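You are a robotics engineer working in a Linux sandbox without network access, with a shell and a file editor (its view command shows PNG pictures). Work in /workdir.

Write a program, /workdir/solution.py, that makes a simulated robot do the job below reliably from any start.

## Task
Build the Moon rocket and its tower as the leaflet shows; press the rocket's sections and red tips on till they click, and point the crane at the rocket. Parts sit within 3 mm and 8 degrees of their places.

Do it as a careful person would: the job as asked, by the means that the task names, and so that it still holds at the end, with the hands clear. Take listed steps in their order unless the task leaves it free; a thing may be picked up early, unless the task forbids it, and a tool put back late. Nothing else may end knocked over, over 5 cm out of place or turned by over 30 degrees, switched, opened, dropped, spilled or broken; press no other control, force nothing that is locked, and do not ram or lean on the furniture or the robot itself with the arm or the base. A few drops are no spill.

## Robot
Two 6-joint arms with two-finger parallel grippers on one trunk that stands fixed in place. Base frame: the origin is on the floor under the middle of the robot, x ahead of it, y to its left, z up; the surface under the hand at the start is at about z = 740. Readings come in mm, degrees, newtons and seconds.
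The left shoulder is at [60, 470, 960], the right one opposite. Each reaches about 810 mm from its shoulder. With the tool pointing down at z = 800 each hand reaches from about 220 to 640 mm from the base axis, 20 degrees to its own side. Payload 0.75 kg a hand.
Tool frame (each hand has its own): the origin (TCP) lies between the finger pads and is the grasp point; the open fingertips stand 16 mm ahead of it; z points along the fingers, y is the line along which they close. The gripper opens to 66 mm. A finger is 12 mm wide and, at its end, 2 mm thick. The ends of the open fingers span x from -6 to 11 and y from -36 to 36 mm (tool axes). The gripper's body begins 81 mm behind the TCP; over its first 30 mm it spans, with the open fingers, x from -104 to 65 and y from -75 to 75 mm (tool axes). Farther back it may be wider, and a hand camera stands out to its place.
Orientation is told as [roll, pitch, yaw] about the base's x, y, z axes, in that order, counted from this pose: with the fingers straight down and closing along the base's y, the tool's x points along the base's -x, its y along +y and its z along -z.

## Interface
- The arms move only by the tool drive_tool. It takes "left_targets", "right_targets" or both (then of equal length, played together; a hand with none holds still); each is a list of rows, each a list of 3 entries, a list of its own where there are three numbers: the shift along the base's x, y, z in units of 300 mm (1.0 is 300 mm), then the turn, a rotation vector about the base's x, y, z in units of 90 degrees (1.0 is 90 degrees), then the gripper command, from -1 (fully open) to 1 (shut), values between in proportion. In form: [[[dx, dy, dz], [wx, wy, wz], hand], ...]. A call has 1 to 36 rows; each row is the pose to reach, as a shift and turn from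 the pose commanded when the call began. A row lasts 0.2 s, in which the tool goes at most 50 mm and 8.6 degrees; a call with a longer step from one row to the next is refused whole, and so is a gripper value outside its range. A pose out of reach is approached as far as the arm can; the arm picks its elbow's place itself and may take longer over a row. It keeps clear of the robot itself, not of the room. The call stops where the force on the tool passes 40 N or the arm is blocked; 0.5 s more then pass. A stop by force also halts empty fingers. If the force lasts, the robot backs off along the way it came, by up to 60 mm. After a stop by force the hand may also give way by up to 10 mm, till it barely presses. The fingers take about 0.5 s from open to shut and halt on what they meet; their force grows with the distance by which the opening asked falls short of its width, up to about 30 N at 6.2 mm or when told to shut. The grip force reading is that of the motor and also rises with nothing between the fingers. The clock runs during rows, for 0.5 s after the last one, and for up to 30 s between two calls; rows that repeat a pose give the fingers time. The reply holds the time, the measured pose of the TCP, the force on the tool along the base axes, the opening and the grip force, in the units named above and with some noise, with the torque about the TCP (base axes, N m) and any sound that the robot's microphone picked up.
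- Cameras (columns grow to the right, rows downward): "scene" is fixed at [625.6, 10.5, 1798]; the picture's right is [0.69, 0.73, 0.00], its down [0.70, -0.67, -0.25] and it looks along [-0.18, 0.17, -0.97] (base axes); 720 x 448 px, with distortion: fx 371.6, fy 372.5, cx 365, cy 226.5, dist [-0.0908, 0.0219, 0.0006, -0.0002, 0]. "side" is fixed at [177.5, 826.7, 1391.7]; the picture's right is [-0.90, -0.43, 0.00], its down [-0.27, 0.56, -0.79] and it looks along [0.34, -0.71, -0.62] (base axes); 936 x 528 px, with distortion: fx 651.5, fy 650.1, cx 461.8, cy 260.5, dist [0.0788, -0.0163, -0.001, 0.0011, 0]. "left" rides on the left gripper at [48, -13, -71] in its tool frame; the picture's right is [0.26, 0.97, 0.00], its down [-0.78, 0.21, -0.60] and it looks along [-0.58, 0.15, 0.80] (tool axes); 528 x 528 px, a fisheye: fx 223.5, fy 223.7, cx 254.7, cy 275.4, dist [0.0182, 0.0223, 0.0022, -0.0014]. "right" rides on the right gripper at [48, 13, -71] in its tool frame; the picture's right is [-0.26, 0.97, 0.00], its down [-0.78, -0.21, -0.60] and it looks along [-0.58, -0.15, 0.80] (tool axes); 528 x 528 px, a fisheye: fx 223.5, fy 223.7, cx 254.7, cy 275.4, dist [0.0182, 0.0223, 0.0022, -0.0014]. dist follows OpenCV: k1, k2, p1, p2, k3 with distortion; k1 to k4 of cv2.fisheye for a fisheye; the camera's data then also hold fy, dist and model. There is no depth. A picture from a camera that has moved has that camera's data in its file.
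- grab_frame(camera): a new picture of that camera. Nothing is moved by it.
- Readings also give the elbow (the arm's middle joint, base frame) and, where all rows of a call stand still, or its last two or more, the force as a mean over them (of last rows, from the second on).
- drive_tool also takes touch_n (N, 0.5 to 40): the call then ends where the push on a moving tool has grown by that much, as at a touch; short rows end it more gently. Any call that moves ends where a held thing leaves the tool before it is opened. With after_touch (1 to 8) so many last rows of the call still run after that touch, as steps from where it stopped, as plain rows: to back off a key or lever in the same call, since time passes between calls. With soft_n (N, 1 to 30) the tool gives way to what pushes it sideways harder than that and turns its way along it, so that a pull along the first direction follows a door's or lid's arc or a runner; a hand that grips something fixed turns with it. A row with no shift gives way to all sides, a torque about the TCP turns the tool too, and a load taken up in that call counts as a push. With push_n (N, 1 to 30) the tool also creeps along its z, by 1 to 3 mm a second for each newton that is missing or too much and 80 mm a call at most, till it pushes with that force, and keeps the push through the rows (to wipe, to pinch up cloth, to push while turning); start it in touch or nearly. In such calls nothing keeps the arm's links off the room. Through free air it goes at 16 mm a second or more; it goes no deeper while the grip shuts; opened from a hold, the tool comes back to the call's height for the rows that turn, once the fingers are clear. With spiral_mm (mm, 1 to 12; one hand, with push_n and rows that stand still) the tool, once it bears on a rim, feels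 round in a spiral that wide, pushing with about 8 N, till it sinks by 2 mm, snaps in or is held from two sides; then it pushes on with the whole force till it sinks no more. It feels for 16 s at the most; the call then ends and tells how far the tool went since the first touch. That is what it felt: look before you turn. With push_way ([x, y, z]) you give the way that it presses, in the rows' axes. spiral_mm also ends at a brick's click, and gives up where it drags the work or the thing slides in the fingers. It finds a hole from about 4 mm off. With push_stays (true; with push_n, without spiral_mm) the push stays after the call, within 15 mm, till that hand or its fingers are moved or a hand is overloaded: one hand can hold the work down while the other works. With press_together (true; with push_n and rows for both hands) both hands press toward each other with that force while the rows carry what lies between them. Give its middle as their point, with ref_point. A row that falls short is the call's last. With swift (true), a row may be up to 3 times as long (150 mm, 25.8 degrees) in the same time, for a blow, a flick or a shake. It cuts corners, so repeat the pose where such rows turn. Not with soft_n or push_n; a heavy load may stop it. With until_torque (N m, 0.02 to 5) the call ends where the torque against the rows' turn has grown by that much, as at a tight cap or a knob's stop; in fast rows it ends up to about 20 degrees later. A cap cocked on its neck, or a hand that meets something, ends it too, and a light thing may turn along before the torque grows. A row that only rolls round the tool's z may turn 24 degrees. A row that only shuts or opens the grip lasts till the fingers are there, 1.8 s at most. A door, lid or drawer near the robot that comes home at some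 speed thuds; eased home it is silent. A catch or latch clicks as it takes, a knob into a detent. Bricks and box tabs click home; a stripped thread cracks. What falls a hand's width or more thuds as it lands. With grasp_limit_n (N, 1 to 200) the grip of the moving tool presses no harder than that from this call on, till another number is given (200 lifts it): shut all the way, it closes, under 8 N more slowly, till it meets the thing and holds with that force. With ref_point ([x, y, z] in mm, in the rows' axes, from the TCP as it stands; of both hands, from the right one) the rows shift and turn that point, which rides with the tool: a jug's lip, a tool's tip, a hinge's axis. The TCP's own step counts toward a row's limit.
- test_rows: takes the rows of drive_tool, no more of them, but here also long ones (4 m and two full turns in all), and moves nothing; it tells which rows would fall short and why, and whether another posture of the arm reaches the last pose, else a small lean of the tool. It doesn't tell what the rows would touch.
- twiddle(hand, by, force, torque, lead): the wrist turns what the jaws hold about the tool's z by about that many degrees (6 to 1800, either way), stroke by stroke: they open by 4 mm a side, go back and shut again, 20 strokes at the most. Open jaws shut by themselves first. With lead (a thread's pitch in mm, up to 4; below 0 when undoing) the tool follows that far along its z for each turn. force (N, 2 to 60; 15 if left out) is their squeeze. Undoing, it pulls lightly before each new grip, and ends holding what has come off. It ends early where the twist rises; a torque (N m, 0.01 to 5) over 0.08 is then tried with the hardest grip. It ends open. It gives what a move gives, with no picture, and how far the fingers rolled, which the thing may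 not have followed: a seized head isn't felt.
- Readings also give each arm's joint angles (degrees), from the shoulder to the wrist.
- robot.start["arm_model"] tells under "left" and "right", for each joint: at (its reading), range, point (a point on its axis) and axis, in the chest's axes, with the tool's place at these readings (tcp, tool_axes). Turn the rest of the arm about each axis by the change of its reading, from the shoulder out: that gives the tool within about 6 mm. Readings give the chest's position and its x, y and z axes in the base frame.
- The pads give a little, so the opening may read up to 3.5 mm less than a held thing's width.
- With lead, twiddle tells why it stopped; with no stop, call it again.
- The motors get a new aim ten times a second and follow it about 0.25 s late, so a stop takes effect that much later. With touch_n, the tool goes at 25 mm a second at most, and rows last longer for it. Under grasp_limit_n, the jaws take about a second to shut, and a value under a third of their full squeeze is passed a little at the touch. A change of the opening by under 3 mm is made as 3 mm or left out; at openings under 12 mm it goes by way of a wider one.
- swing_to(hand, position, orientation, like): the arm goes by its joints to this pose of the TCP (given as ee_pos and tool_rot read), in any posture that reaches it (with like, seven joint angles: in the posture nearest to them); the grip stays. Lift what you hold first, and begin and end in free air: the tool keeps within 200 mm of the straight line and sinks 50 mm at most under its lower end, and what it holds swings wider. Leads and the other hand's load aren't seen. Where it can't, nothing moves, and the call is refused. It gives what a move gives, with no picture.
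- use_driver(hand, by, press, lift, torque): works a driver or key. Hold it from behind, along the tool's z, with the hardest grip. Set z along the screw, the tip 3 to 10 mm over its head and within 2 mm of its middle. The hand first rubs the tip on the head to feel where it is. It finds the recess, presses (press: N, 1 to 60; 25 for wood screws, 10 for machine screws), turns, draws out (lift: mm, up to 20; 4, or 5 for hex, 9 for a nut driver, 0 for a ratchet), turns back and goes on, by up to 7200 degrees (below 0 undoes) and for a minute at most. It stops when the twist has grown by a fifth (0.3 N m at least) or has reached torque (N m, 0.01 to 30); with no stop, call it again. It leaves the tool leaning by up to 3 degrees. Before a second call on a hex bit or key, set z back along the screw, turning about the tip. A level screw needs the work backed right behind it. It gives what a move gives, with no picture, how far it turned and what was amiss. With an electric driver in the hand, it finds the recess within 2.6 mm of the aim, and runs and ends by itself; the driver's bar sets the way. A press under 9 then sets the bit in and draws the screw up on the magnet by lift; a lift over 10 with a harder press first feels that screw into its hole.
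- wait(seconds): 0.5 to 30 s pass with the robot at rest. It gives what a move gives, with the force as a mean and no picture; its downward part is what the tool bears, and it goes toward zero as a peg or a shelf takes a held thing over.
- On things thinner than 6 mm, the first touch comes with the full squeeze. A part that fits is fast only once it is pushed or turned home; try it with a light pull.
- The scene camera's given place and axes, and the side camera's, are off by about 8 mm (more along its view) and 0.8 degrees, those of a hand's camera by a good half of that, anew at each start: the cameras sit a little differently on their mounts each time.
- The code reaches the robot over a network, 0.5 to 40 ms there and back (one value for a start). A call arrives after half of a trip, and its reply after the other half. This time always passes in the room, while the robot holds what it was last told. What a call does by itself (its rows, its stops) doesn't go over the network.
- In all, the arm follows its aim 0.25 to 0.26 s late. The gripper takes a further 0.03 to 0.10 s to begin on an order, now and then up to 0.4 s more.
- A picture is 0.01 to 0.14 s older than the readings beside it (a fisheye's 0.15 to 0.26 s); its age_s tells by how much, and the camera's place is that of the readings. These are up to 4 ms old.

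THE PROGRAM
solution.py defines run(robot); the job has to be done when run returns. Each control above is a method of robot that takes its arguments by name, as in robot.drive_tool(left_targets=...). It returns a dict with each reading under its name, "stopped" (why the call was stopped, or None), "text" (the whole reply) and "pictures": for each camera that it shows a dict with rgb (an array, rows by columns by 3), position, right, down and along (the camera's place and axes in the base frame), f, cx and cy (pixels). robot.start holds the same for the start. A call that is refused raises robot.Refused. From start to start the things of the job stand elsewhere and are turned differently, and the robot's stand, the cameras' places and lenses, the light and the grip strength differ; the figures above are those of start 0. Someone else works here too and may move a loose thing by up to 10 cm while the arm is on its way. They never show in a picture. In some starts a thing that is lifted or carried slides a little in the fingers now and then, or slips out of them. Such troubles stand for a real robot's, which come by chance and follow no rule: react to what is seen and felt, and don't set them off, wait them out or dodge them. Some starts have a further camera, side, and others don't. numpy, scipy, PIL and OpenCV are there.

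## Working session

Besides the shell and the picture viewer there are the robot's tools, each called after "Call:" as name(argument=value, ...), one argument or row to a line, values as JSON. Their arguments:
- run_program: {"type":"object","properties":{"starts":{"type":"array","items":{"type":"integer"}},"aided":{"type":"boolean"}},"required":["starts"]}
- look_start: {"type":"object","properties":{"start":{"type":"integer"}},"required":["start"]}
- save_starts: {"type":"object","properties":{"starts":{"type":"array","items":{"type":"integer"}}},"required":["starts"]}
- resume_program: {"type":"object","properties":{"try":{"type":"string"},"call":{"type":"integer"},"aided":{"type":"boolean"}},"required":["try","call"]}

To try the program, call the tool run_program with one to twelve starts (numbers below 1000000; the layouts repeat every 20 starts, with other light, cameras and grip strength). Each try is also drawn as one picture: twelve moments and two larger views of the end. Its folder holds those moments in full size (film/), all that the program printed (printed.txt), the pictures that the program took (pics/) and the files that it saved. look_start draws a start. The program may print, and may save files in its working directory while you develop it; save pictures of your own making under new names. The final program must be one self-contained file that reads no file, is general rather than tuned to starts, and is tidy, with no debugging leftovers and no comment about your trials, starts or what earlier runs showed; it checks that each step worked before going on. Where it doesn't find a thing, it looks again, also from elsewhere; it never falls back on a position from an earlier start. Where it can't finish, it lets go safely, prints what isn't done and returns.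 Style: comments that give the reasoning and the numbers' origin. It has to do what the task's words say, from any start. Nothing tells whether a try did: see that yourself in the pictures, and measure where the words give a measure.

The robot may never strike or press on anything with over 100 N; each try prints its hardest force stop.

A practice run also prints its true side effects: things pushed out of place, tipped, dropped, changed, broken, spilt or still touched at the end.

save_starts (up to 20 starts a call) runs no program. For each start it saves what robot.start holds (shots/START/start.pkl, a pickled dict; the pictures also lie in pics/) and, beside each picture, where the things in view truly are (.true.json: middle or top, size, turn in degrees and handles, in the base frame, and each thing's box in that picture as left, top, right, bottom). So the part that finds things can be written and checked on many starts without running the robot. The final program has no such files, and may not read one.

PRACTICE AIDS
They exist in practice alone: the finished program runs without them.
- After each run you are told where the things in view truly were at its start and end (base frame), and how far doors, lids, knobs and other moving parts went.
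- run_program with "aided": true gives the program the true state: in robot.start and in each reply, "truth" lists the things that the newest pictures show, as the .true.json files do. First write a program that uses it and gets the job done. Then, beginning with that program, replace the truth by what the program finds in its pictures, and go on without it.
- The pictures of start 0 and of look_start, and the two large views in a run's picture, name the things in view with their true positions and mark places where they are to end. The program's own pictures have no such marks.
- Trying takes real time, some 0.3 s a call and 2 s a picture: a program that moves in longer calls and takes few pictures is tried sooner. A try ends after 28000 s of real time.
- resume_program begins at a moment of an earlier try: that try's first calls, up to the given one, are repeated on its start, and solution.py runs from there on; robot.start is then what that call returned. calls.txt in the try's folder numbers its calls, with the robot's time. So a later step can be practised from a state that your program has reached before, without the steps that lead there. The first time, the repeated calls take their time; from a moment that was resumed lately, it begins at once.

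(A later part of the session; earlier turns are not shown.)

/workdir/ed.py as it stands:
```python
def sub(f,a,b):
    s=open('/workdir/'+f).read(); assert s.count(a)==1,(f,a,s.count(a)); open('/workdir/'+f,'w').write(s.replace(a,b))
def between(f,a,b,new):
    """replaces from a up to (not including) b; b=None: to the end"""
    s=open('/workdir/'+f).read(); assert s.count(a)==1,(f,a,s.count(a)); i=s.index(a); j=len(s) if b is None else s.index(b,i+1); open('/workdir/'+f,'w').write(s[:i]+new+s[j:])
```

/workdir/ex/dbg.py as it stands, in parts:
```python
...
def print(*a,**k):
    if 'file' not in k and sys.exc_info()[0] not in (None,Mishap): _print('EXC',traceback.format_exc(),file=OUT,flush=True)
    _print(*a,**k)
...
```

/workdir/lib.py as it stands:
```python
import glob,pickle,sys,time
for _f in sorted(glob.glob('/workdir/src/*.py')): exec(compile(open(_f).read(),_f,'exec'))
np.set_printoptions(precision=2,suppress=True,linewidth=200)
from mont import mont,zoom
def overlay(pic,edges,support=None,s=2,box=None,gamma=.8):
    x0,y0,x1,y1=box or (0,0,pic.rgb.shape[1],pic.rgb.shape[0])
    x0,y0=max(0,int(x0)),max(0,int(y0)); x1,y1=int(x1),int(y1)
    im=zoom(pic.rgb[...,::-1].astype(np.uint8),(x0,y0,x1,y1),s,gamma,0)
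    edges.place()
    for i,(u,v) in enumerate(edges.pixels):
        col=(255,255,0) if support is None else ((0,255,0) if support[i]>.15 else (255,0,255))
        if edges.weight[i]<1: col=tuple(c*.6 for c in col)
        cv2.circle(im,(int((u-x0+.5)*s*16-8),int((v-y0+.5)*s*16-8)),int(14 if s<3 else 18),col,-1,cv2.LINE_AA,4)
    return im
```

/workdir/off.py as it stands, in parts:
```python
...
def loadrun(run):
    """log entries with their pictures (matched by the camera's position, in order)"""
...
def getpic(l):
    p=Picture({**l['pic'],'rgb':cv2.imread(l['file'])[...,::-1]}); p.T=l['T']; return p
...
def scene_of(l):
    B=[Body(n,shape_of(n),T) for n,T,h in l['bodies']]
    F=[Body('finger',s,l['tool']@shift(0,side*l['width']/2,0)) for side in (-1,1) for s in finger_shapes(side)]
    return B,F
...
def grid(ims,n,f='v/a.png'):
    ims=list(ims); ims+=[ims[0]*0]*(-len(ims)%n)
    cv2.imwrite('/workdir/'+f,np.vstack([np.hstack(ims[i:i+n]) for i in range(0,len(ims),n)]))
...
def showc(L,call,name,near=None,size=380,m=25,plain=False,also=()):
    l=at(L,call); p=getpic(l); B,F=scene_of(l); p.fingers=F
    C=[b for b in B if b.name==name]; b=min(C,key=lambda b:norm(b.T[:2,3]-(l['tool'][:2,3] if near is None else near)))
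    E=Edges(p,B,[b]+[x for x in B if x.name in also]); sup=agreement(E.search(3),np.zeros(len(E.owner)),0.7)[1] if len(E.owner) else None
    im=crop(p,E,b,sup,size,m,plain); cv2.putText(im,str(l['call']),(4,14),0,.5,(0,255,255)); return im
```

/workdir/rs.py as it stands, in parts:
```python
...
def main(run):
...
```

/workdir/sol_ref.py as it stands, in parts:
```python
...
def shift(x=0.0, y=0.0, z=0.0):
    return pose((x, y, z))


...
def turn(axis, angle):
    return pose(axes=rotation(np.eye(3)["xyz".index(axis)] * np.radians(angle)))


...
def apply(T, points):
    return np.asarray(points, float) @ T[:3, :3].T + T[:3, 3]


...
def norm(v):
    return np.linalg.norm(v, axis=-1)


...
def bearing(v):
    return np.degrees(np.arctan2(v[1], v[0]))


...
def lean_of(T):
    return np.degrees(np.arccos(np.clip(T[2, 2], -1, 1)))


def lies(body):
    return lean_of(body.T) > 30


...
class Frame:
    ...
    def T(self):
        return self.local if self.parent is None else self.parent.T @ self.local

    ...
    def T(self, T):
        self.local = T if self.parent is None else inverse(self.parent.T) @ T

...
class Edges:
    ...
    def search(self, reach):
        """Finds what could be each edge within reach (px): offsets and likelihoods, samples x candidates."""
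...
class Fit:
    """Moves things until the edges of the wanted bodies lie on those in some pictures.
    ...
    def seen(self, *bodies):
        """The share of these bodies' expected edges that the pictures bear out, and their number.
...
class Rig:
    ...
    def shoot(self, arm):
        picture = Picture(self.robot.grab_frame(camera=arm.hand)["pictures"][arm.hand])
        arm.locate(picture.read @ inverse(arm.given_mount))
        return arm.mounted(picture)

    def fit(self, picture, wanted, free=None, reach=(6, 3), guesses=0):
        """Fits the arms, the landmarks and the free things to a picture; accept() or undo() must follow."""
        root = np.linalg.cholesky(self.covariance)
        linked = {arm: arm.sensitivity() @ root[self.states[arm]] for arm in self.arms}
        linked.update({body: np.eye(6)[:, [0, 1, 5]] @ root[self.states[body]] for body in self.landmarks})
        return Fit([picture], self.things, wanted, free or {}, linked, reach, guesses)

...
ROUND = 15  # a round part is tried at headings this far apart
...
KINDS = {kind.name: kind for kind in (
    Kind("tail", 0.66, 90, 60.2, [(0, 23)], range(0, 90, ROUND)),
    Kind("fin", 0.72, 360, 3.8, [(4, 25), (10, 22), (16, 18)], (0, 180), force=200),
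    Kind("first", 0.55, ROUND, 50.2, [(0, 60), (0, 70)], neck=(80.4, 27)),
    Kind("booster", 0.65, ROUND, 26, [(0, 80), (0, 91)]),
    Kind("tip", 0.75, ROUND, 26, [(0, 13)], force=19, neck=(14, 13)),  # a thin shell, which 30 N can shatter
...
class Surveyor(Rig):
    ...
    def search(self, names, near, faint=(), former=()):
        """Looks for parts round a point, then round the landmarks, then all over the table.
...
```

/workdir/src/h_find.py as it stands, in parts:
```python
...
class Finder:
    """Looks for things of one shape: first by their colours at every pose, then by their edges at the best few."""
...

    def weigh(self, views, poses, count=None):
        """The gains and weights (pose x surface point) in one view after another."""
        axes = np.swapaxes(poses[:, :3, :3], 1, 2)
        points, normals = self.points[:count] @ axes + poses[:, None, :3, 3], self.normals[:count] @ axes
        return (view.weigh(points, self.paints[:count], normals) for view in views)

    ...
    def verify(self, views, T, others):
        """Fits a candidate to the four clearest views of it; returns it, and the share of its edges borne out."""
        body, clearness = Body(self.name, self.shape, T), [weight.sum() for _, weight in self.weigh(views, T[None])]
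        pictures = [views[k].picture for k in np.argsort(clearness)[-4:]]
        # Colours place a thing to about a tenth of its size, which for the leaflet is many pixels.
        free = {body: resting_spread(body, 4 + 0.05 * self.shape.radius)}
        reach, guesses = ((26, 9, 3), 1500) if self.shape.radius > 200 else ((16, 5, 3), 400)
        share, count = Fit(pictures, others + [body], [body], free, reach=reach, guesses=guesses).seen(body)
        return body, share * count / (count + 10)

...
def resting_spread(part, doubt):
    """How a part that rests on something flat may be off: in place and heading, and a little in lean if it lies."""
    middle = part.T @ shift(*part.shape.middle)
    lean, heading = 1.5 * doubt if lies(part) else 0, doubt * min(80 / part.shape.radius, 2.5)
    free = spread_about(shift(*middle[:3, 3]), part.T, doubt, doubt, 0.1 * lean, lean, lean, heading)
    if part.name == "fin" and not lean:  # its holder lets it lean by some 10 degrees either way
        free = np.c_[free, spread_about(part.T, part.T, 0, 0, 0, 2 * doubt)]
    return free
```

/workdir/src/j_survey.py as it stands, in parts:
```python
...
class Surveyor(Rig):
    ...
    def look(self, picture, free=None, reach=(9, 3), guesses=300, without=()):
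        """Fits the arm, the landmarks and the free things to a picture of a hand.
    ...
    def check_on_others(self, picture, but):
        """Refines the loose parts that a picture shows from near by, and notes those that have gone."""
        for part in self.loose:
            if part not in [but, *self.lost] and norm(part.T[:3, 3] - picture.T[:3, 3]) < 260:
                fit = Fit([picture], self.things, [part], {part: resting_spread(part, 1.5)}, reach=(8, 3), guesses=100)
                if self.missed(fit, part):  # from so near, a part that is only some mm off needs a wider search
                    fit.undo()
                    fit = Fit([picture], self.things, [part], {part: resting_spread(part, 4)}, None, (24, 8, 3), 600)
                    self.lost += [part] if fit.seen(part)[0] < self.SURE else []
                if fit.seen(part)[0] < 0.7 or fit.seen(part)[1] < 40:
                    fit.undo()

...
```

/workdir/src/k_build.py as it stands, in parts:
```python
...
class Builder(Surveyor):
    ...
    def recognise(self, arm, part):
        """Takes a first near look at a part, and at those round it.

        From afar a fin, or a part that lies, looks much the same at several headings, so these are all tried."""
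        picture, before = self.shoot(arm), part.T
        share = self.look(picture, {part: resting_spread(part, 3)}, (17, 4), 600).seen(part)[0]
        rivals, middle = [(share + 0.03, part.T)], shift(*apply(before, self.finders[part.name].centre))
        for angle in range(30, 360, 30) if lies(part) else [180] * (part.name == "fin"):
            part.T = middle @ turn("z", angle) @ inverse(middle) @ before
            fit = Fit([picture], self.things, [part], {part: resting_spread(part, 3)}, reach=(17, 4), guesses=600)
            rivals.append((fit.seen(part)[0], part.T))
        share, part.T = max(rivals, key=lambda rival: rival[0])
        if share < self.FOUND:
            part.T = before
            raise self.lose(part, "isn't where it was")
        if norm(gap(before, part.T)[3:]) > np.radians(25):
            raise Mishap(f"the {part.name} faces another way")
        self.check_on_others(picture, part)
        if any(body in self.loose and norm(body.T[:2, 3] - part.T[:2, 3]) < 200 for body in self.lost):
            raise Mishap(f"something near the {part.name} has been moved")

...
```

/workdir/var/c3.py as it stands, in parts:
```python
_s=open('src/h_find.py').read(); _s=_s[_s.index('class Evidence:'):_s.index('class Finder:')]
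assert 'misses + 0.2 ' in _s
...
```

```bash
cd /workdir; cp old/solution_054.py solution.py; L=runs/056_start350012/log.txt; grep -nE "FIND tip|MISHAP|TAKE|recognised tip" $L | cut -c1-220; echo; awk '/TAKE tip/{f=1} f' $L | grep -vE "bear|FIND" | cut -c1-230 | head -70
```

```text
45:           FIND tip 0.97 [397. 322. 744.] yaw -1 lean 0 views 12 cpu 0.5
46:           FIND tip 0.90 [449. 384. 750.] yaw 150 lean 55 views 12 cpu 3.5
53:           FIND tip 0.89 [449. 385. 749.] yaw 154 lean 56 views 12 cpu 3.6
56:  35   124 TAKE tail [391. 456. 744.] lean 0 left tilt 0 grip [ 0.  0. 23.] to tail section
84:  55   155 TAKE fin [327. 349. 744.] lean 0 left tilt 0 grip [ 4.  0. 25.] to fin
112:  75   187 TAKE fin [285. 347. 744.] lean 0 left tilt -12 grip [ 4.  0. 25.] to fin
147: 102   226 TAKE fin [326. 444. 744.] lean 1 left tilt -12 grip [ 4.  0. 25.] to fin
175: 123   261 TAKE fin [276. 444. 744.] lean 1 left tilt 24 grip [ 4.  0. 25.] to fin
203: 143   294 TAKE first [478. 464. 744.] lean 0 left tilt 0 grip [ 0.  0. 60.] to first stage
251: 181   349 TAKE booster [485. 388. 744.] lean 0 left tilt 0 grip [ 0.  0. 80.] to booster
280: 202   382 TAKE booster [487. 328. 744.] lean 0 left tilt 0 grip [ 0.  0. 80.] to booster
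284: 204       MISHAP something near the booster has been moved
296:           FIND tip 0.94 [432. 393. 755.] yaw -176 lean 100 views 4 cpu 1.6
297:           FIND tip 0.93 [432. 393. 755.] yaw 168 lean 101 views 4 cpu 1.6
298: 212   404 TAKE booster [486. 329. 744.] lean 0 left tilt 0 grip [ 0.  0. 80.] to booster
328: 234   441 TAKE tip [429. 394. 759.] lean 103 left tilt 62 grip [ 0.  0. 13.] to red tip
331: 236   448   recognised tip [429.  393.9 759.2] z-axis [ 89.  -39.7 -22.2] -> [429.1 392.6 758.4] [ 88.5 -42.6 -18.9] turned [-0.8 -1.8 -1.6]
374: 271   499 TAKE tip [394. 323. 744.] lean 0 left tilt 0 grip [ 0.  0. 13.] to red tip
377: 274   508   recognised tip [393.8 322.8 744. ] z-axis [  0.   0. 100.] -> [393.  322.7 744. ] [  0.   0. 100.] turned [0.  0.  0.1]
420: 308       MISHAP one step has failed too often

 234   441 TAKE tip [429. 394. 759.] lean 103 left tilt 62 grip [ 0.  0. 13.] to red tip
 235   448  travel left [446. 387. 819.] [ 0.8 -1.4  1.3] q [-14.  49.  70.   2. 103.  10.] bias [ 0.1 -0.   0.2 -0.  -0.3 -0.1]
 236   448   look g 0.90/265 p 1.00/18 arm [-0.4 -0.1  1.1] | tip 1.00/64 [ 0.  -1.4 -0.7 -0.9 -1.7 -1.6]  
 236   448   recognised tip [429.  393.9 759.2] z-axis [ 89.  -39.7 -22.2] -> [429.1 392.6 758.4] [ 88.5 -42.6 -18.9] turned [-0.8 -1.8 -1.6]
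 237   451   move [ 0.7 -0.9  0. ]  F [ 0.2 -0.3  2.2]
 238   451   look g 0.91/298 arm [-0.1  0.1 -0.2] | tip 1.00/70 [ 0.  -0.1 -0.1 -0.1 -0.2  0.5]  
 239   453   move [ 0.2 -0.6  0.7]  F [-4.9  0.7  2.3]
 240   453   look g 0.90/213 arm [ 0.1  0.  -0.4] | tip 1.00/79 [-0.   0.1  0.   0.   0.1 -0.4]  
 241   455   grip 0 -> 24.7 19.2 [0.4 0.4 0.1]
 242   457   move [ 1.2 -0.2  0.2]  F [ 5.4 -1.7 -3. ]
 243   457   look g 0.95/271 arm [-0.1  0.  -0. ] | tip 0.91/73 [ 0.7  0.1 -0.2 -0.   0.2  0. ]  
 243   457   inspected tip [13.8  0.  13.5] [-88.5   0.  -46.5] -> [14.5  0.1 13.3] [-88.6  -0.1 -46.3]
 243   457  MOUNT
 245   468  travel left [324.  88. 913.] [ 0.2 -0.  -0.6] q [ -77.   33.   92.   60.   82. -125.] bias [ 0.   0.   0.1  0.   0.  -0.1]
 246   468   look g 0.87/133 b 0.58/12 p 0.88/132 arm [ 0.2  0.9 -1. ] | tip 0.92/61 [-0.6  0.1  0.7 -0.  -0.3  0.1] | booster 0.61/189 [ 0.8  0.4 -0.9  0.   0.   0. ] part [ 1.5  2.1 32.9  0.5 -0.  -0.3] 
 246   468   inspected tip [14.5  0.1 13.3] [-88.6  -0.1 -46.3] -> [13.9  0.2 14. ] [-88.4  -0.2 -46.8]
 247   470   move [ 1.3  1.5 -0.1] part [ 1.4  1.7 11.7  0.5 -0.1  0.2] F [-0.5  4.4  0.8]
 248   470   look g 0.88/144 b 0.70/14 p 0.63/174 arm [-0.3  0.1 -0. ] | tip 0.86/72 [ 0.2 -0.   0.  -0.1 -0.3  0.1] | booster 0.61/233 [-0.3  0.  -0.4  0.   0.   0. ] part [ 0.3  1.7 12.2  0.8 -0.3  0.2] 
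 248   470   inspected tip [13.9  0.2 14. ] [-88.4  -0.2 -46.8] -> [14.1  0.2 14. ] [-88.1  -0.4 -47.3]
 249   471   move [ 0.3  0.2 -0.3] part [ 0.3  0.2 11.  -0.  -0.   0. ] F [ 1.1 -5.3 -2.5]
 250   473   move [ 0.1 -0.1  0.1] part [ 0.1 -0.   1.9  0.1 -0.   0.1] F [-0.2 -1.3  1. ]
 251   473   look g 0.86/143 b 0.78/19 p 0.53/207 arm [ 0.2 -0.1 -0.2] | tip 0.86/69 [-0.1 -0.   0.2  0.1 -1.  -0.1] part [ 0.1 -0.   2.3  0.2 -1.  -0. ] 
 251   473   inspected tip [14.1  0.2 14. ] [-88.1  -0.4 -47.3] -> [13.9  0.1 14.2] [-87.3  -0.1 -48.8]
 252   475   grip 42.0 -> 41.4 0.1 [ 0.5  0.5 -1.5]
 252   475  PRESS_HOME
 253   476   move [ 0.8 -1.4  1.6]  F [ 1.1 -3.1 -1.4]
 254   476   look g 0.88/146 b 0.69/23 p 0.64/196 arm [ 0.  -0.   0.2] | tip 0.79/62 [0.9 0.4 0.6 0.  0.  0. ]  
 255   478   move [ 1.2 -0.2  0.8]  F [0.4 1.4 0.5]
 256   479   move [ 0.6  0.3 -0.1]  F [ 0.3 -0.7 -0.4]
 257   480   grip 13 -> 22.0 19.4 [-0.4  0.1 -0.4]
 264         !! ['heard: snap']
 269   497   grip 42.0 -> 42.2 0.1 [0.5 0.3 0.9]
 270   499   move [-1.2  1.1 -1.2]  F [ 0.  -0.9 -2.6]
 270   499  CONFIRM
 271   499   look g 0.91/137 b 0.56/16 p 0.82/156 arm [-0.2 -0.2 -0.3] | tip 0.99/68 [-3.2 -1.8 -1.4 -0.5 -0.8 -0. ]  
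 271   499 TAKE tip [394. 323. 744.] lean 0 left tilt 0 grip [ 0.  0. 13.] to red tip
 273   508  travel left [396. 322. 825.] [ 0.5 -0.1  0.9] q [-23.  17. 115.  -2.  48.  -6.] bias [-0.2 -0.   0.1 -0.  -0.  -0.3]
 274   508   look g 0.81/192 p 0.75/143 arm [ 0.3 -0.8 -0.9] | tip 0.90/91 [-0.9 -0.3  0.   0.   0.  -0. ]  
 274   508   recognised tip [393.8 322.8 744. ] z-axis [  0.   0. 100.] -> [393.  322.7 744. ] [  0.   0. 100.] turned [0.  0.  0.1]
 275   510   move [0.3 0.1 1.5]  F [ 1.3 -0.1  1.5]
 276   510   look g 0.94/180 p 0.76/86 arm [ 0. -0. -0.] | tip 0.88/104 [-0.2 -0.1  0.   0.   0.  -0. ]  
 277   513   move [-1.  -0.7  0.9]  F [ 1.5 -0.2  1.7]
 278   513   look g 0.90/150 p 1.00/12 arm [ 0.2 -0.   0.6] | tip 0.68/127 [-0.5  0.4  0.   0.   0.  -0. ]  
 279   514   move [-0.5 -1.2  0. ]  F [ 0.7 -0.9  1.3]
 280   516   grip 0 -> 25.1 19.5 [-0.4  1.6 -1.1]
 281   518   move [ 0.5  0.5 -0.6]  F [ 0.1  1.9 -3.6]
 282   518   look g 0.91/154 p 0.72/46 arm [-0.1  0.2 -0.1] | tip 0.83/111 [-0.3  0.   0.2  0.  -0.8 -0. ]  
 282   518   inspected tip [ 1.   0.  17.9] [  -0.    0. -100.] -> [ 0.7  0.  18.2] [   1.4    0.1 -100. ]
 282   518  MOUNT
 283   523  travel left [418. 103. 912.] [-1.2 -0.8 -1.9] q [-45.  35.  67.  -2.  79. -24.] bias [-0.  -0.1  0.1 -0.1 -0.1  0. ]
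 284   523   look g 0.96/114 b 1.00/80 p 0.94/260 arm [ 0.2 -0.1  0.6] | tip 0.93/115 [-0.5  0.   0.  -0.3 -0.  -0. ] | booster 0.85/41 [ 0.3  0.1 -0.   0.   0.   0. ] part [ 0.1 -1.1 31.5 -0.  -0.5 -0.1] 
 284   523   inspected tip [ 0.7  0.  18.2] [   1.4    0.1 -100. ] -> [ 0.3  0.  18.2] [   1.4   -0.5 -100. ]
 285   525   move [ 0.8 -1.4  1.4] part [ 0.9 -1.4 13.2 -0.2 -0.4 -0.2] F [0.1 0.  1.5]
 286   525   look g 0.93/109 b 1.00/70 p 0.94/244 arm [ 0.1  0.2 -0.2] | tip 0.91/109 [ 0.   0.  -0.  -0.1 -0.  -0. ] | booster 0.70/31 [ 0.2  0.1  0.   0.   0.  -0. ] part [ 1.1 -1.2 13.1 -0.1 -0.5 -0.2] 
 286   525   inspected tip [ 0.3  0.  18.2] [   1.4   -0.5 -100. ] -> [ 0.3  0.  18.1] [   1.5   -0.6 -100. ]
 287   526   move [-0.6 -0.4 -0.6] part [-0.6 -0.3 10.7  0.2 -0.  -0.2] F [ 1.  -1.2  1.1]
 288   528   move [-0.3  0.   1.3] part [-0.3  0.   3.1  0.  -0.1 -0.1] F [-0.3 -0.9  1.6]
 289   528   look g 0.90/103 b 1.00/65 p 0.91/237 arm [-0.1 -0.   0.1] | tip 0.90/102 [-0.   0.1 -0.1 -0.2 -0.4 -0. ] part [-0.2 -0.2  3.4  0.1 -0.5 -0.2] 
 289   528   inspected tip [ 0.3  0.  18.1] [   1.5   -0.6 -100. ] -> [ 0.3  0.1 18. ] [   2.2   -1.  -100. ]
 290   530   grip 42.0 -> 42.2 0.1 [-0.5  0.8 -1.7]
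 290   530  PRESS_HOME
 291   531   move [-0.9  0.3 -0.3]  F [ 0.  -0.1 -2.8]
 292   531   look g 0.95/110 b 1.00/60 p 0.96/279 arm [-0.1  0.1 -0.1] | tip 1.00/97 [-0.6 -0.2 -0.7  0.   0.   0. ]  
 293   532   move [-0.6 -0.4  0.3]  F [ 1.5 -2.  -0.2]
 294   534   grip 13 -> 22.0 19.3 [0.3 0.3 0. ]
 302         !! ['heard: snap']
 306   551   grip 42.0 -> 42.2 0.0 [ 0.  -0.   0.1]
 307   553   move [1.3 1.1 0.1]  F [-0.3 -1.4 -3. ]
 307   553  CONFIRM
 308   553   look g 0.96/119 b 0.97/71 p 0.97/313 arm [-0.4  0.1  0.1] | tip 1.00/75 [-0.3  0.5 -1.8  1.4 -0.7 -0. ]  
```

```bash
cd /workdir; export OMP_NUM_THREADS=1; echo "TAKE leans >3:"; grep -hE "TAKE" runs/0{3[5-9],4,5}*_start*/log.txt 2>/dev/null | sed -E 's/.*TAKE ([a-z]+) .* lean ([0-9]+) .*/\1 \2/' | awk '$2>3' | sort -k1,1 -k2,2n | uniq -c | tr '\n' ';' | tr -s ' '; echo; echo "FIND leans >3 (share>=.6):"; grep -hE "FIND" runs/0{3[5-9],4,5}*_start*/log.txt 2>/dev/null | grep lean | sed -E 's/.*FIND ([a-z]+) ([0-9.]+) .* lean ([0-9]+) .*/\1 \3 \2/' | awk '$2>3 && $3>=0.6 {print $1,$2}' | sort -k1,1 -k2,2n | uniq -c | tr '\n' ';' | tr -s ' '; echo; python - <<'EOF'
from off import *
for n,k in KINDS.items():
    F=Finder(n,k.shape,range(0,k.period,ROUND),k.period); print(n,[round(lean_of(r)) for r in F.rests],end='; ')
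EOF
echo; echo "first-look shares:"; for k in tail fin first booster tip ring second third capsule escape tower crane; do echo -n "$k: "; for f in runs/0{3[5-9],4,5}*_start*/log.txt; do awk -v k=$k '/TAKE/{w=($4==k && $0~/lean [0-9] /)} w&&/ look /{ if(match($0,"\\| "k" [0-9.]+")){print substr($0,RSTART+length(k)+3,4)}; w=0}' $f; done | sort -n | awk '{a[NR]=$1} END{print NR, "min",a[1],a[2],a[3],a[4],"p10",a[int(NR/10)+1],"med",a[int(NR/2)]}'; done
```

```text
TAKE leans >3:
 1 booster 88; 1 booster 89; 2 booster 90; 2 booster 91; 1 second 92; 1 second 107; 1 tail 88; 1 tail 89; 1 tail 90; 1 tail 93; 1 tail 95; 1 tail 96; 1 tail 97; 1 tail 99; 1 tail 104; 1 tip 79; 1 tip 92; 3 tip 93; 1 tip 94; 1 tip 95; 3 tip 96; 1 tip 97; 2 tip 98; 7 tip 99; 6 tip 100; 1 tip 101; 6 tip 102; 6 tip 103; 3 tip 104; 2 tip 105; 2 tip 106; 2 tip 108; 1 tip 109; 1 tip 112; 2 tip 115;
FIND leans >3 (share>=.6):
 74 FIND blue; 75 FIND green; 1 booster 83; 1 booster 86; 2 booster 88; 4 booster 89; 4 booster 90; 3 booster 91; 1 booster 92; 2 booster 93; 1 booster 95; 1 booster 96; 2 booster 97; 1 booster 179; 1 capsule 68; 1 capsule 75; 1 capsule 80; 1 capsule 82; 1 capsule 83; 1 capsule 88; 1 capsule 89; 1 capsule 92; 2 capsule 95; 1 capsule 99; 1 capsule 101; 1 capsule 107; 1 capsule 112; 1 capsule 114; 1 capsule 115; 4 capsule 116; 4 capsule 119; 1 capsule 120; 5 capsule 122; 5 capsule 123; 2 capsule 124; 1 capsule 125; 2 capsule 126; 2 capsule 127; 3 capsule 129; 2 capsule 130; 4 capsule 134; 4 capsule 135; 4 capsule 136; 1 capsule 137; 2 capsule 140; 2 capsule 143; 2 crane 88; 1 crane 89; 1 crane 90; 2 crane 91; 3 fin 10; 2 fin 12; 1 first 96; 1 first 98; 1 first 99; 1 second 92; 1 second 107; 1 tail 89; 1 tail 90; 1 tail 92; 1 tail 95; 1 third 99; 1 tip 55; 1 tip 56; 1 tip 79; 1 tip 80; 1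 tip 90; 1 tip 91; 1 tip 92; 2 tip 93; 1 tip 96; 7 tip 97; 7 tip 98; 13 tip 99; 23 tip 100; 16 tip 101; 10 tip 102; 21 tip 103; 9 tip 104; 1 tip 105; 4 tip 106; 1 tip 107; 1 tip 108; 2 tip 109; 1 tip 111; 1 tip 112; 1 tip 114; 1 tip 115; 3 tower 89; 4 tower 90; 6 tower 91; 12 tower 92; 1 tower 93;
tail [90, 180]; fin [90, 90]; first [90]; booster [90]; tip [102]; ring [180]; second [90, 180]; third [90]; capsule [90, 118]; escape [96]; tower [90]; crane [180, 90, 90]; 
first-look shares:
tail: 74 min 0.16 0.22 0.24 0.33 p10 0.50 med 0.84
fin: 240 min 0.72 0.74 0.74 0.74 p10 0.88 med 0.95
first: 59 min 0.63 0.66 0.68 0.68 p10 0.69 med 0.81
booster: 130 min 0.69 0.71 0.74 0.75 p10 0.80 med 0.88
tip: 77 min 0.00 0.00 0.04 0.10 p10 0.83 med 1.00
ring: 59 min 0.08 0.08 0.19 0.70 p10 0.81 med 0.93
second: 56 min 0.08 0.10 0.67 0.73 p10 0.74 med 0.85
third: 59 min 0.00 0.78 0.79 0.79 p10 0.86 med 0.93
capsule: 60 min 0.16 0.31 0.77 0.80 p10 0.84 med 0.90
escape: 60 min 0.39 0.69 0.71 0.72 p10 0.74 med 0.82
tower: 131 min 0.59 0.61 0.63 0.64 p10 0.79 med 0.89
crane: 79 min 0.71 0.80 0.80 0.82 p10 0.84 med 0.92
```

```bash
cd /workdir; export OMP_NUM_THREADS=1; cat > rs2.py <<'EOF'
import rs,sys
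from rs import *
for run in sys.argv[1:]:
    b=rs.main(run); print('    tips',[(p.T[:3,3].round(),round(lean_of(p.T)),round(bearing(p.T[:3,2]))) for p in b.loose if p.name=='tip'],flush=True)
EOF
(python rs2.py 054_start350012 > before_a.txt 2>&1 &) ; python rs2.py 056_start350012 > before_b.txt 2>&1; sleep 8; cat before_a.txt before_b.txt
python - <<'EOF'
from ed import sub
sub('src/h_find.py','''    def weigh(self, views, poses, count=None):
        """The gains and weights (pose''','''    def stable(self, T):
        """Whether a thing could rest at a pose; a fin's holder lets it lean a little.

        An outline is much the same with near and far swapped, so a fit can match it well at a lean that can't be."""
        return lean_of(T) < 20 or any(abs(lean_of(T) - lean_of(rest)) < 15 for rest in self.rests)

    def weigh(self, views, poses, count=None):
        """The gains and weights (pose''')
sub('src/h_find.py','return body, share * count / (count + 10)','return body, self.stable(body.T) * share * count / (count + 10)')
sub('src/h_find.py','lean, heading = 1.5 * doubt if lies(part) else 0,','lean, heading = min(1.5 * doubt, 3) if lies(part) else 0,')
sub('src/j_survey.py','if fit.seen(part)[0] < 0.7 or fit.seen(part)[1] < 40:','if fit.seen(part)[0] < 0.7 or fit.seen(part)[1] < 40 or not self.finders[part.name].stable(part.T):')
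sub('src/k_build.py','''        picture, before = self.shoot(arm), part.T
        share = self.look(picture, {part: resting_spread(part, 3)}, (17, 4), 600).seen(part)[0]
        rivals, middle = [(share + 0.03, part.T)], shift(*apply(before, self.finders[part.name].centre))
''','''        picture, before, finder = self.shoot(arm), part.T, self.finders[part.name]
        share = self.look(picture, {part: resting_spread(part, 3)}, (17, 4), 600).seen(part)[0]
        rivals, middle = [(share + 0.03, part.T)], shift(*apply(before, finder.centre))
''')
sub('src/k_build.py','share, part.T = max(rivals, key=lambda rival: rival[0])\n        if share < self.FOUND:','share, part.T = max(((finder.stable(T) * share, T) for share, T in rivals), key=lambda rival: rival[0])\n        if share < self.FOUND:')
EOF
(python rs2.py 054_start350012 > after_a.txt 2>&1 &) ; python rs2.py 056_start350012 > after_b.txt 2>&1; sleep 8; echo AFTER; cat after_a.txt after_b.txt; cat fb.py
```

```text
054_start350012 p 0.76/0.88 g 0.56/0.70 b 0.35/0.55 off [3.1 1.5] cpu 67 
    fir72 sec69 tai77 tow82 tow82 boo91 boo90 rin91 thi72 cra88 tip97 tip82 fin87 fin92 fin83 fin93 cap83 esc69  
    tips [(array([396., 324., 744.]), 0, 0), (array([444., 387., 744.]), 0, 0)]
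056_start350012 p 0.74/0.87 g 0.49/0.56 b 0.39/0.46 off [2.5 0.8] cpu 74 
    fir76 sec70 tai73 tow85 tow80 boo91 boo90 rin85 thi75 cra89 tip96 fin86 fin91 fin84 fin92 cap85 esc76 tip93L  
    tips [(array([395., 323., 744.]), 0, 0), (array([432., 391., 759.]), 100, -24)]
AFTER
054_start350012 p 0.76/0.88 g 0.56/0.70 b 0.35/0.55 off [3.1 1.5] cpu 57 
    fir72 sec69 tai77 tow82 tow82 boo91 boo90 rin91 thi72 cra88 tip97 tip82 fin87 fin92 fin83 fin93 cap83 esc69  
    tips [(array([396., 324., 744.]), 0, 0), (array([444., 387., 744.]), 0, 0)]
056_start350012 p 0.74/0.87 g 0.49/0.56 b 0.39/0.46 off [2.5 0.8] cpu 64 
    fir76 sec70 tai73 tow85 tow80 boo91 boo90 rin85 thi75 cra89 tip96 fin86 fin91 fin84 fin92 cap85 esc76 tip94L  
    tips [(array([395., 323., 744.]), 0, 0), (array([432., 391., 759.]), 100, -24)]
"""full re-find benchmark: each part taken out in turn and searched for on all spots near its tray. fb.py variant.py half"""
exec(open('/workdir/cb.py').read().split("if __name__")[0])
def full(n,names):
    things,land,obst,P=loadsv(n); out={}
    for tray in land[:]:
        if tray.name=='pad': continue
        near=[p for p in P if norm(p.T[:2,3]-tray.T[:2,3])<200][-4:]
        parts=[b for b in things if b not in land and norm(b.T[:2,3]-tray.T[:2,3])<190]
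        V=[Evidence(p,land,obst) for p in near]; base=[(v.depth.copy(),v.paint.copy(),v.valid.copy()) for v in V]
        casts=[{b:cast([b],v.eye,v.rays) for b in parts} for v in V]
        sp=spots(land,tray.T[:3,3])
        for nm in names:
            b=next((b for b in parts if b.name==nm and not lies(b)),None)
            if b is None: continue
            for v,(d,pa,va),C in zip(V,base,casts):
                v.valid=va.copy()
                for o,(dd,i,_,pp) in C.items():
                    if o is not b: v.valid&=~((i>=0)&(dd<v.depth))
            f=F[nm]; f.random=np.random.default_rng(0); t=time.process_time()
            p,share=f.find(V,sp,[x for x in things if x is not b])
            out[nm]=(share,norm((p.T-b.T)[:3,3]) if p else 999,time.process_time()-t)
    return out
if __name__=='__main__':
    exec(open(sys.argv[1]).read()); names=sys.argv[2].split(',')
    N=sys.argv[3:] or sorted(f[:-4] for f in os.listdir('sv'))
    R={n:full(n,names) for n in N}
    for nm in names:
        X=[(n,*r[nm]) for n,r in R.items() if nm in r]
        print('%8s n%d sure %d, right %d, cpu %.1f'%(nm,len(X),sum(e<3 and s>=KINDS[nm].sure for _,s,e,_ in X),sum(e<3 for _,s,e,_ in X),np.mean([x[3] for x in X])),*['%s:%.2f/%.0f'%x[:3] for x in X if x[2]>=3 or x[1]<KINDS[nm].sure])
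```

```bash
cd /workdir; export OMP_NUM_THREADS=1; cat > rv.py <<'EOF'
"""first near looks of logged runs: the believed rest against the other rests. rv.py names half"""
from off import *
import re,os
names=sys.argv[1].split(','); half=int(sys.argv[2])
FD={n:Finder(n,KINDS[n].shape,range(0,KINDS[n].period,ROUND),KINDS[n].period) for n in names}
runs=sorted(f.split('/')[1] for f in glob.glob('runs/0*_start*/log.pkl') if int(f[5:8])>=35)
for run in runs[half::2]:
    T=[l for l in open(f'runs/{run}/log.txt') if ' TAKE ' in l and l.split()[3] in names]
    if not T or not glob.glob(f'runs/{run}/pics/*.png'): continue
    L=loadrun(run)
    for line in T:
        call,name=int(line.split()[0]),line.split()[3]; pos=np.array(re.search(r'\[(.*?)\]',line).group(1).split(),float)
        l=next((l for l in L if l['call']>call),None)
        if l is None or not l['file'] or l['call']>call+8: continue
        p=getpic(l); B,Fi=scene_of(l); p.fingers=Fi; F=FD[name]
        b=min((x for x in B if x.name==name),key=lambda x:norm(x.T[:3,3]-pos)); T0=b.T; t=time.process_time()
        def fit(T):
            b.T=T; f=Fit([p],B,[b],{b:resting_spread(b,3)},reach=(17,4),guesses=600); return f.seen(b)[0]*F.stable(b.T)
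        own=fit(T0); c=apply(T0,F.centre); floor=744
        rests=[shift(*-F.centre[:2])] if lean_of(T0)>30 else F.rests
        other=max(fit(shift(c[0],c[1],floor)@turn('z',h)@r) for r in rests for h in (range(0,360,30) if lean_of(r)>30 else [0]))
        print(run,call,name,'lean %3.0f own %.2f other %.2f diff %5.2f cpu %.1f'%(lean_of(T0),own,other,other-own,time.process_time()-t),flush=True)
EOF
(python rv.py tip 0 > rv_a.txt 2>&1 &); python rv.py tip 1 > rv_b.txt 2>&1; sleep 5; cat rv_a.txt rv_b.txt | awk '$5<30' | sort -k11,11nr | head -16; echo; cat rv_a.txt rv_b.txt | awk '$5>=30' | sort -k11,11nr | head -12; cat rv_a.txt rv_b.txt | wc -l; cat rv_a.txt rv_b.txt | awk '$5<30{print $7}' | sort -n | tr '\n' ' '; echo;  cat rv_a.txt rv_b.txt | awk '$5>=30{print $7"/"$9}' | sort -n | tr '\n' ' '
```

```text
037_start87 375 tip lean   0 own 0.11 other 0.36 diff  0.25 cpu 0.2
039_start107 490 tip lean   0 own 0.32 other 0.52 diff  0.20 cpu 0.2
039_start108 437 tip lean   0 own 0.73 other 0.92 diff  0.19 cpu 0.2
037_start80 233 tip lean   0 own 0.03 other 0.20 diff  0.17 cpu 0.2
047_start100 317 tip lean   0 own 0.88 other 1.00 diff  0.12 cpu 0.2
038_start91 262 tip lean   0 own 0.07 other 0.18 diff  0.11 cpu 0.3
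047_start100 246 tip lean   0 own 0.00 other 0.09 diff  0.09 cpu 0.2
039_start107 551 tip lean   0 own 0.44 other 0.50 diff  0.06 cpu 0.2
051_start33316 256 tip lean   0 own 0.89 other 0.82 diff -0.07 cpu 0.3
042_start103 604 tip lean   0 own 0.98 other 0.87 diff -0.11 cpu 0.2
047_start101 275 tip lean   0 own 0.84 other 0.72 diff -0.11 cpu 0.2
047_start105 271 tip lean   0 own 1.00 other 0.89 diff -0.11 cpu 0.2
035_start75 284 tip lean   0 own 1.00 other 0.88 diff -0.12 cpu 0.2
037_start85 265 tip lean   0 own 1.00 other 0.88 diff -0.12 cpu 0.3
041_start95 285 tip lean   0 own 1.00 other 0.88 diff -0.12 cpu 0.2
047_start100 291 tip lean   0 own 1.00 other 0.87 diff -0.13 cpu 0.3

039_start108 504 tip lean  71 own 0.00 other 0.71 diff  0.71 cpu 0.0
039_start107 695 tip lean 123 own 0.00 other 0.42 diff  0.42 cpu 0.0
037_start82 205 tip lean 104 own 0.02 other 0.00 diff -0.02 cpu 0.0
042_start107 474 tip lean 107 own 0.84 other 0.54 diff -0.30 cpu 0.0
042_start104 866 tip lean  98 own 0.98 other 0.61 diff -0.36 cpu 0.0
035_start64 279 tip lean 107 own 0.97 other 0.60 diff -0.37 cpu 0.0
036_start76 224 tip lean  91 own 0.89 other 0.52 diff -0.37 cpu 0.0
038_start90 271 tip lean  95 own 0.94 other 0.54 diff -0.40 cpu 0.0
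048_start12314 217 tip lean  99 own 0.92 other 0.52 diff -0.40 cpu 0.0
037_start87 311 tip lean  94 own 0.86 other 0.45 diff -0.41 cpu 0.0
048_start61207 312 tip lean 107 own 0.91 other 0.50 diff -0.41 cpu 0.0
056_start350012 234 tip lean 101 own 1.00 other 0.58 diff -0.42 cpu 0.0
129
0.00 0.03 0.07 0.11 0.32 0.44 0.73 0.84 0.88 0.89 0.92 0.94 0.96 0.96 0.96 0.97 0.98 0.98 0.98 0.98 0.99 0.99 0.99 0.99 1.00 1.00 1.00 1.00 1.00 1.00 1.00 1.00 1.00 1.00 1.00 1.00 1.00 1.00 1.00 1.00 1.00 1.00 1.00 1.00 1.00 1.00 1.00 1.00 1.00 1.00 1.00 1.00 1.00 1.00 1.00 1.00 1.00 1.00 1.00 1.00 1.00 1.00 1.00 1.00 1.00 1.00 1.00 1.00 1.00 1.00 1.00 1.00 1.00 1.00 1.00 1.00 1.00 
0.00/0.42 0.00/0.71 0.02/0.00 0.84/0.54 0.86/0.45 0.89/0.40 0.89/0.52 0.90/0.46 0.91/0.41 0.91/0.50 0.92/0.52 0.94/0.46 0.94/0.54 0.95/0.44 0.95/0.46 0.96/0.30 0.96/0.40 0.96/0.44 0.96/0.47 0.97/0.48 0.97/0.51 0.97/0.60 0.98/0.40 0.98/0.48 0.98/0.61 0.99/0.35 1.00/0.34 1.00/0.38 1.00/0.40 1.00/0.42 1.00/0.42 1.00/0.43 1.00/0.44 1.00/0.45 1.00/0.47 1.00/0.47 1.00/0.47 1.00/0.48 1.00/0.48 1.00/0.48 1.00/0.49 1.00/0.49 1.00/0.49 1.00/0.50 1.00/0.51 1.00/0.52 1.00/0.52 1.00/0.53 1.00/0.54 1.00/0.55 1.00/0.55 1.00/0.58 
```

```bash
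cd /workdir; export OMP_NUM_THREADS=1; python - <<'EOF'
from off import *
ims=[]
for run,call in (('039_start108',437),('047_start100',317),('051_start33316',256),('039_start108',504),('047_start101',275)):
    L=loadrun(run); l=next(l for l in L if l['call']>call)
    ims.append(showc(L,l['call'],'tip',size=340,m=25))
grid(ims,5)
EOF
awk '$1>=317 && $1<=345' runs/047_start100/log.txt | grep -v bear | cut -c1-190 | head -14; echo; awk '$1>=437 && $1<=512' runs/039_start108/log.txt | grep -E "TAKE|MISHAP|tip " | cut -c1-190 | head -20
```

```text
 317   586   look g 0.82/127 b 0.98/48 p 0.97/206 arm [-0.2 -0.3 -0.3]  
 317   586     audit tail 0.70/40
 317   586     audit fin 0.88/10
 317   586     audit fin 0.84/46
 317   586     audit fin 0.93/22
 317   586     audit fin 0.50/1
 317   586     audit first 0.83/114
 317   586     audit booster 0.88/73
 317   586     audit booster 0.80/65
 317   586     audit tip 0.94/127
 317   586 TAKE tip [474. 107. 762.] lean 0 left tilt 24 grip [ 0.  0. 13.] to red tip
 318   591  travel left [474. 107. 843.] [-0.2 -1.   1.5] q [-44.  33.  86.  14.  42. -43.] bias [ 0.1 -0.1  0.3  0.1 -0.2 -0.3]
 319   591   look g 0.91/100 b 1.00/42 p 0.88/310 arm [ 0.5  0.9 -1.3] | tip 0.84/107 [-0.   0.2  0.   0.   0.  -0. ]  
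 320   593   move [ 0.   0.6 -1.3]  F [0.  0.3 2. ]

 437   959   look g 0.95/149 b 0.93/86 p 0.93/328 arm [-0.5 -0.3  0. ] | tip 1.00/90 [-1.2  0.7 -3.9 -1.5  0.7 -0. ]  
 437   959 TAKE tip [551. 418. 744.] lean 0 left tilt 12 grip [ 0.  0. 13.] to red tip
 439   965   look g 0.64/146 p 0.76/43 arm [ 0.1 -0.7  1.2] | tip 0.73/102 [-0.3  4.3  0.   0.   0.  -0. ]  
 441   967   look g 0.39/139 p 0.78/27 arm [0.3 0.1 1.4] | tip 0.55/115 [-0.8 -0.9  0.   0.   0.  -0. ]  
 444   971   look arm [0.6 0.  0.2] | tip 0.40/134 [-0.9  0.   0.   0.   0.   0. ]  
 444   971   look arm [0.6 0.  0.2] | tip 0.40/134 [-0.9  0.   0.   0.   0.   0. ]  
 449   977   look g 0.61/111 p 0.36/20 arm [-0.2 -0.1  0.2] | tip 0.47/106 [-2.1 -0.9  3.2 -0.1 -3.4 -0. ]  
 449   977   look g 0.66/112 p 0.39/21 arm [-0.1 -0.   0.1] | tip 0.58/101 [  0.8  -0.3 -10.2   0.4 -34.8   0.1]  
 450   978 INJECT drop tip 33
 454       MISHAP the tip isn't in the fingers
 456       MISHAP the tip has slipped out
 476  1044 TAKE tip [537. 427. 759.] lean 106 left tilt 90 grip [ 0.  0. 13.] to [464. 421. 760.]
 478  1055   look g 0.72/227 p 0.66/33 arm [ 0.1 -0.8 -0.9] | tip 1.00/86 [ 1.3 -4.1  1.7  0.   4.7  2.4]  
 480  1058   look g 0.78/221 p 1.00/11 arm [-0.2 -0.  -0.1] | tip 0.96/102 [ 0.3  0.3  1.  -0.4  3.6 -0.9]  
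 482  1060   look g 0.73/145 arm [-0.1 -0.  -0.2] | tip 0.96/117 [-0.  -0.3 -0.2  0.3 -0.8  1.5]  
 485  1064   look g 0.82/196 arm [-0.   0.1  0.1] | tip 0.91/117 [ 0.1  0.   0.5  0.  -1.9 -0.9]  
 487  1067   look g 0.91/231 arm [-0.2  0.4 -0.5] | tip 0.94/103 [ 0.1 -0.1  0.2  0.  -1.  -0.4] part [ 0.1 -0.6 25.2  0.1 -0.8  0.1] 
 496  1080   look g 0.82/257 arm [ 0.5 -1.   0.1] | tip 0.06/88 [-2.7  3.4  0.2 -0.4  0.9 -4.2]  
 496       MISHAP the tip isn't where it was
 504  1098 TAKE tip [445. 427. 753.] lean 79 left tilt 43 grip [ 0.  0. 13.] to red tip
```

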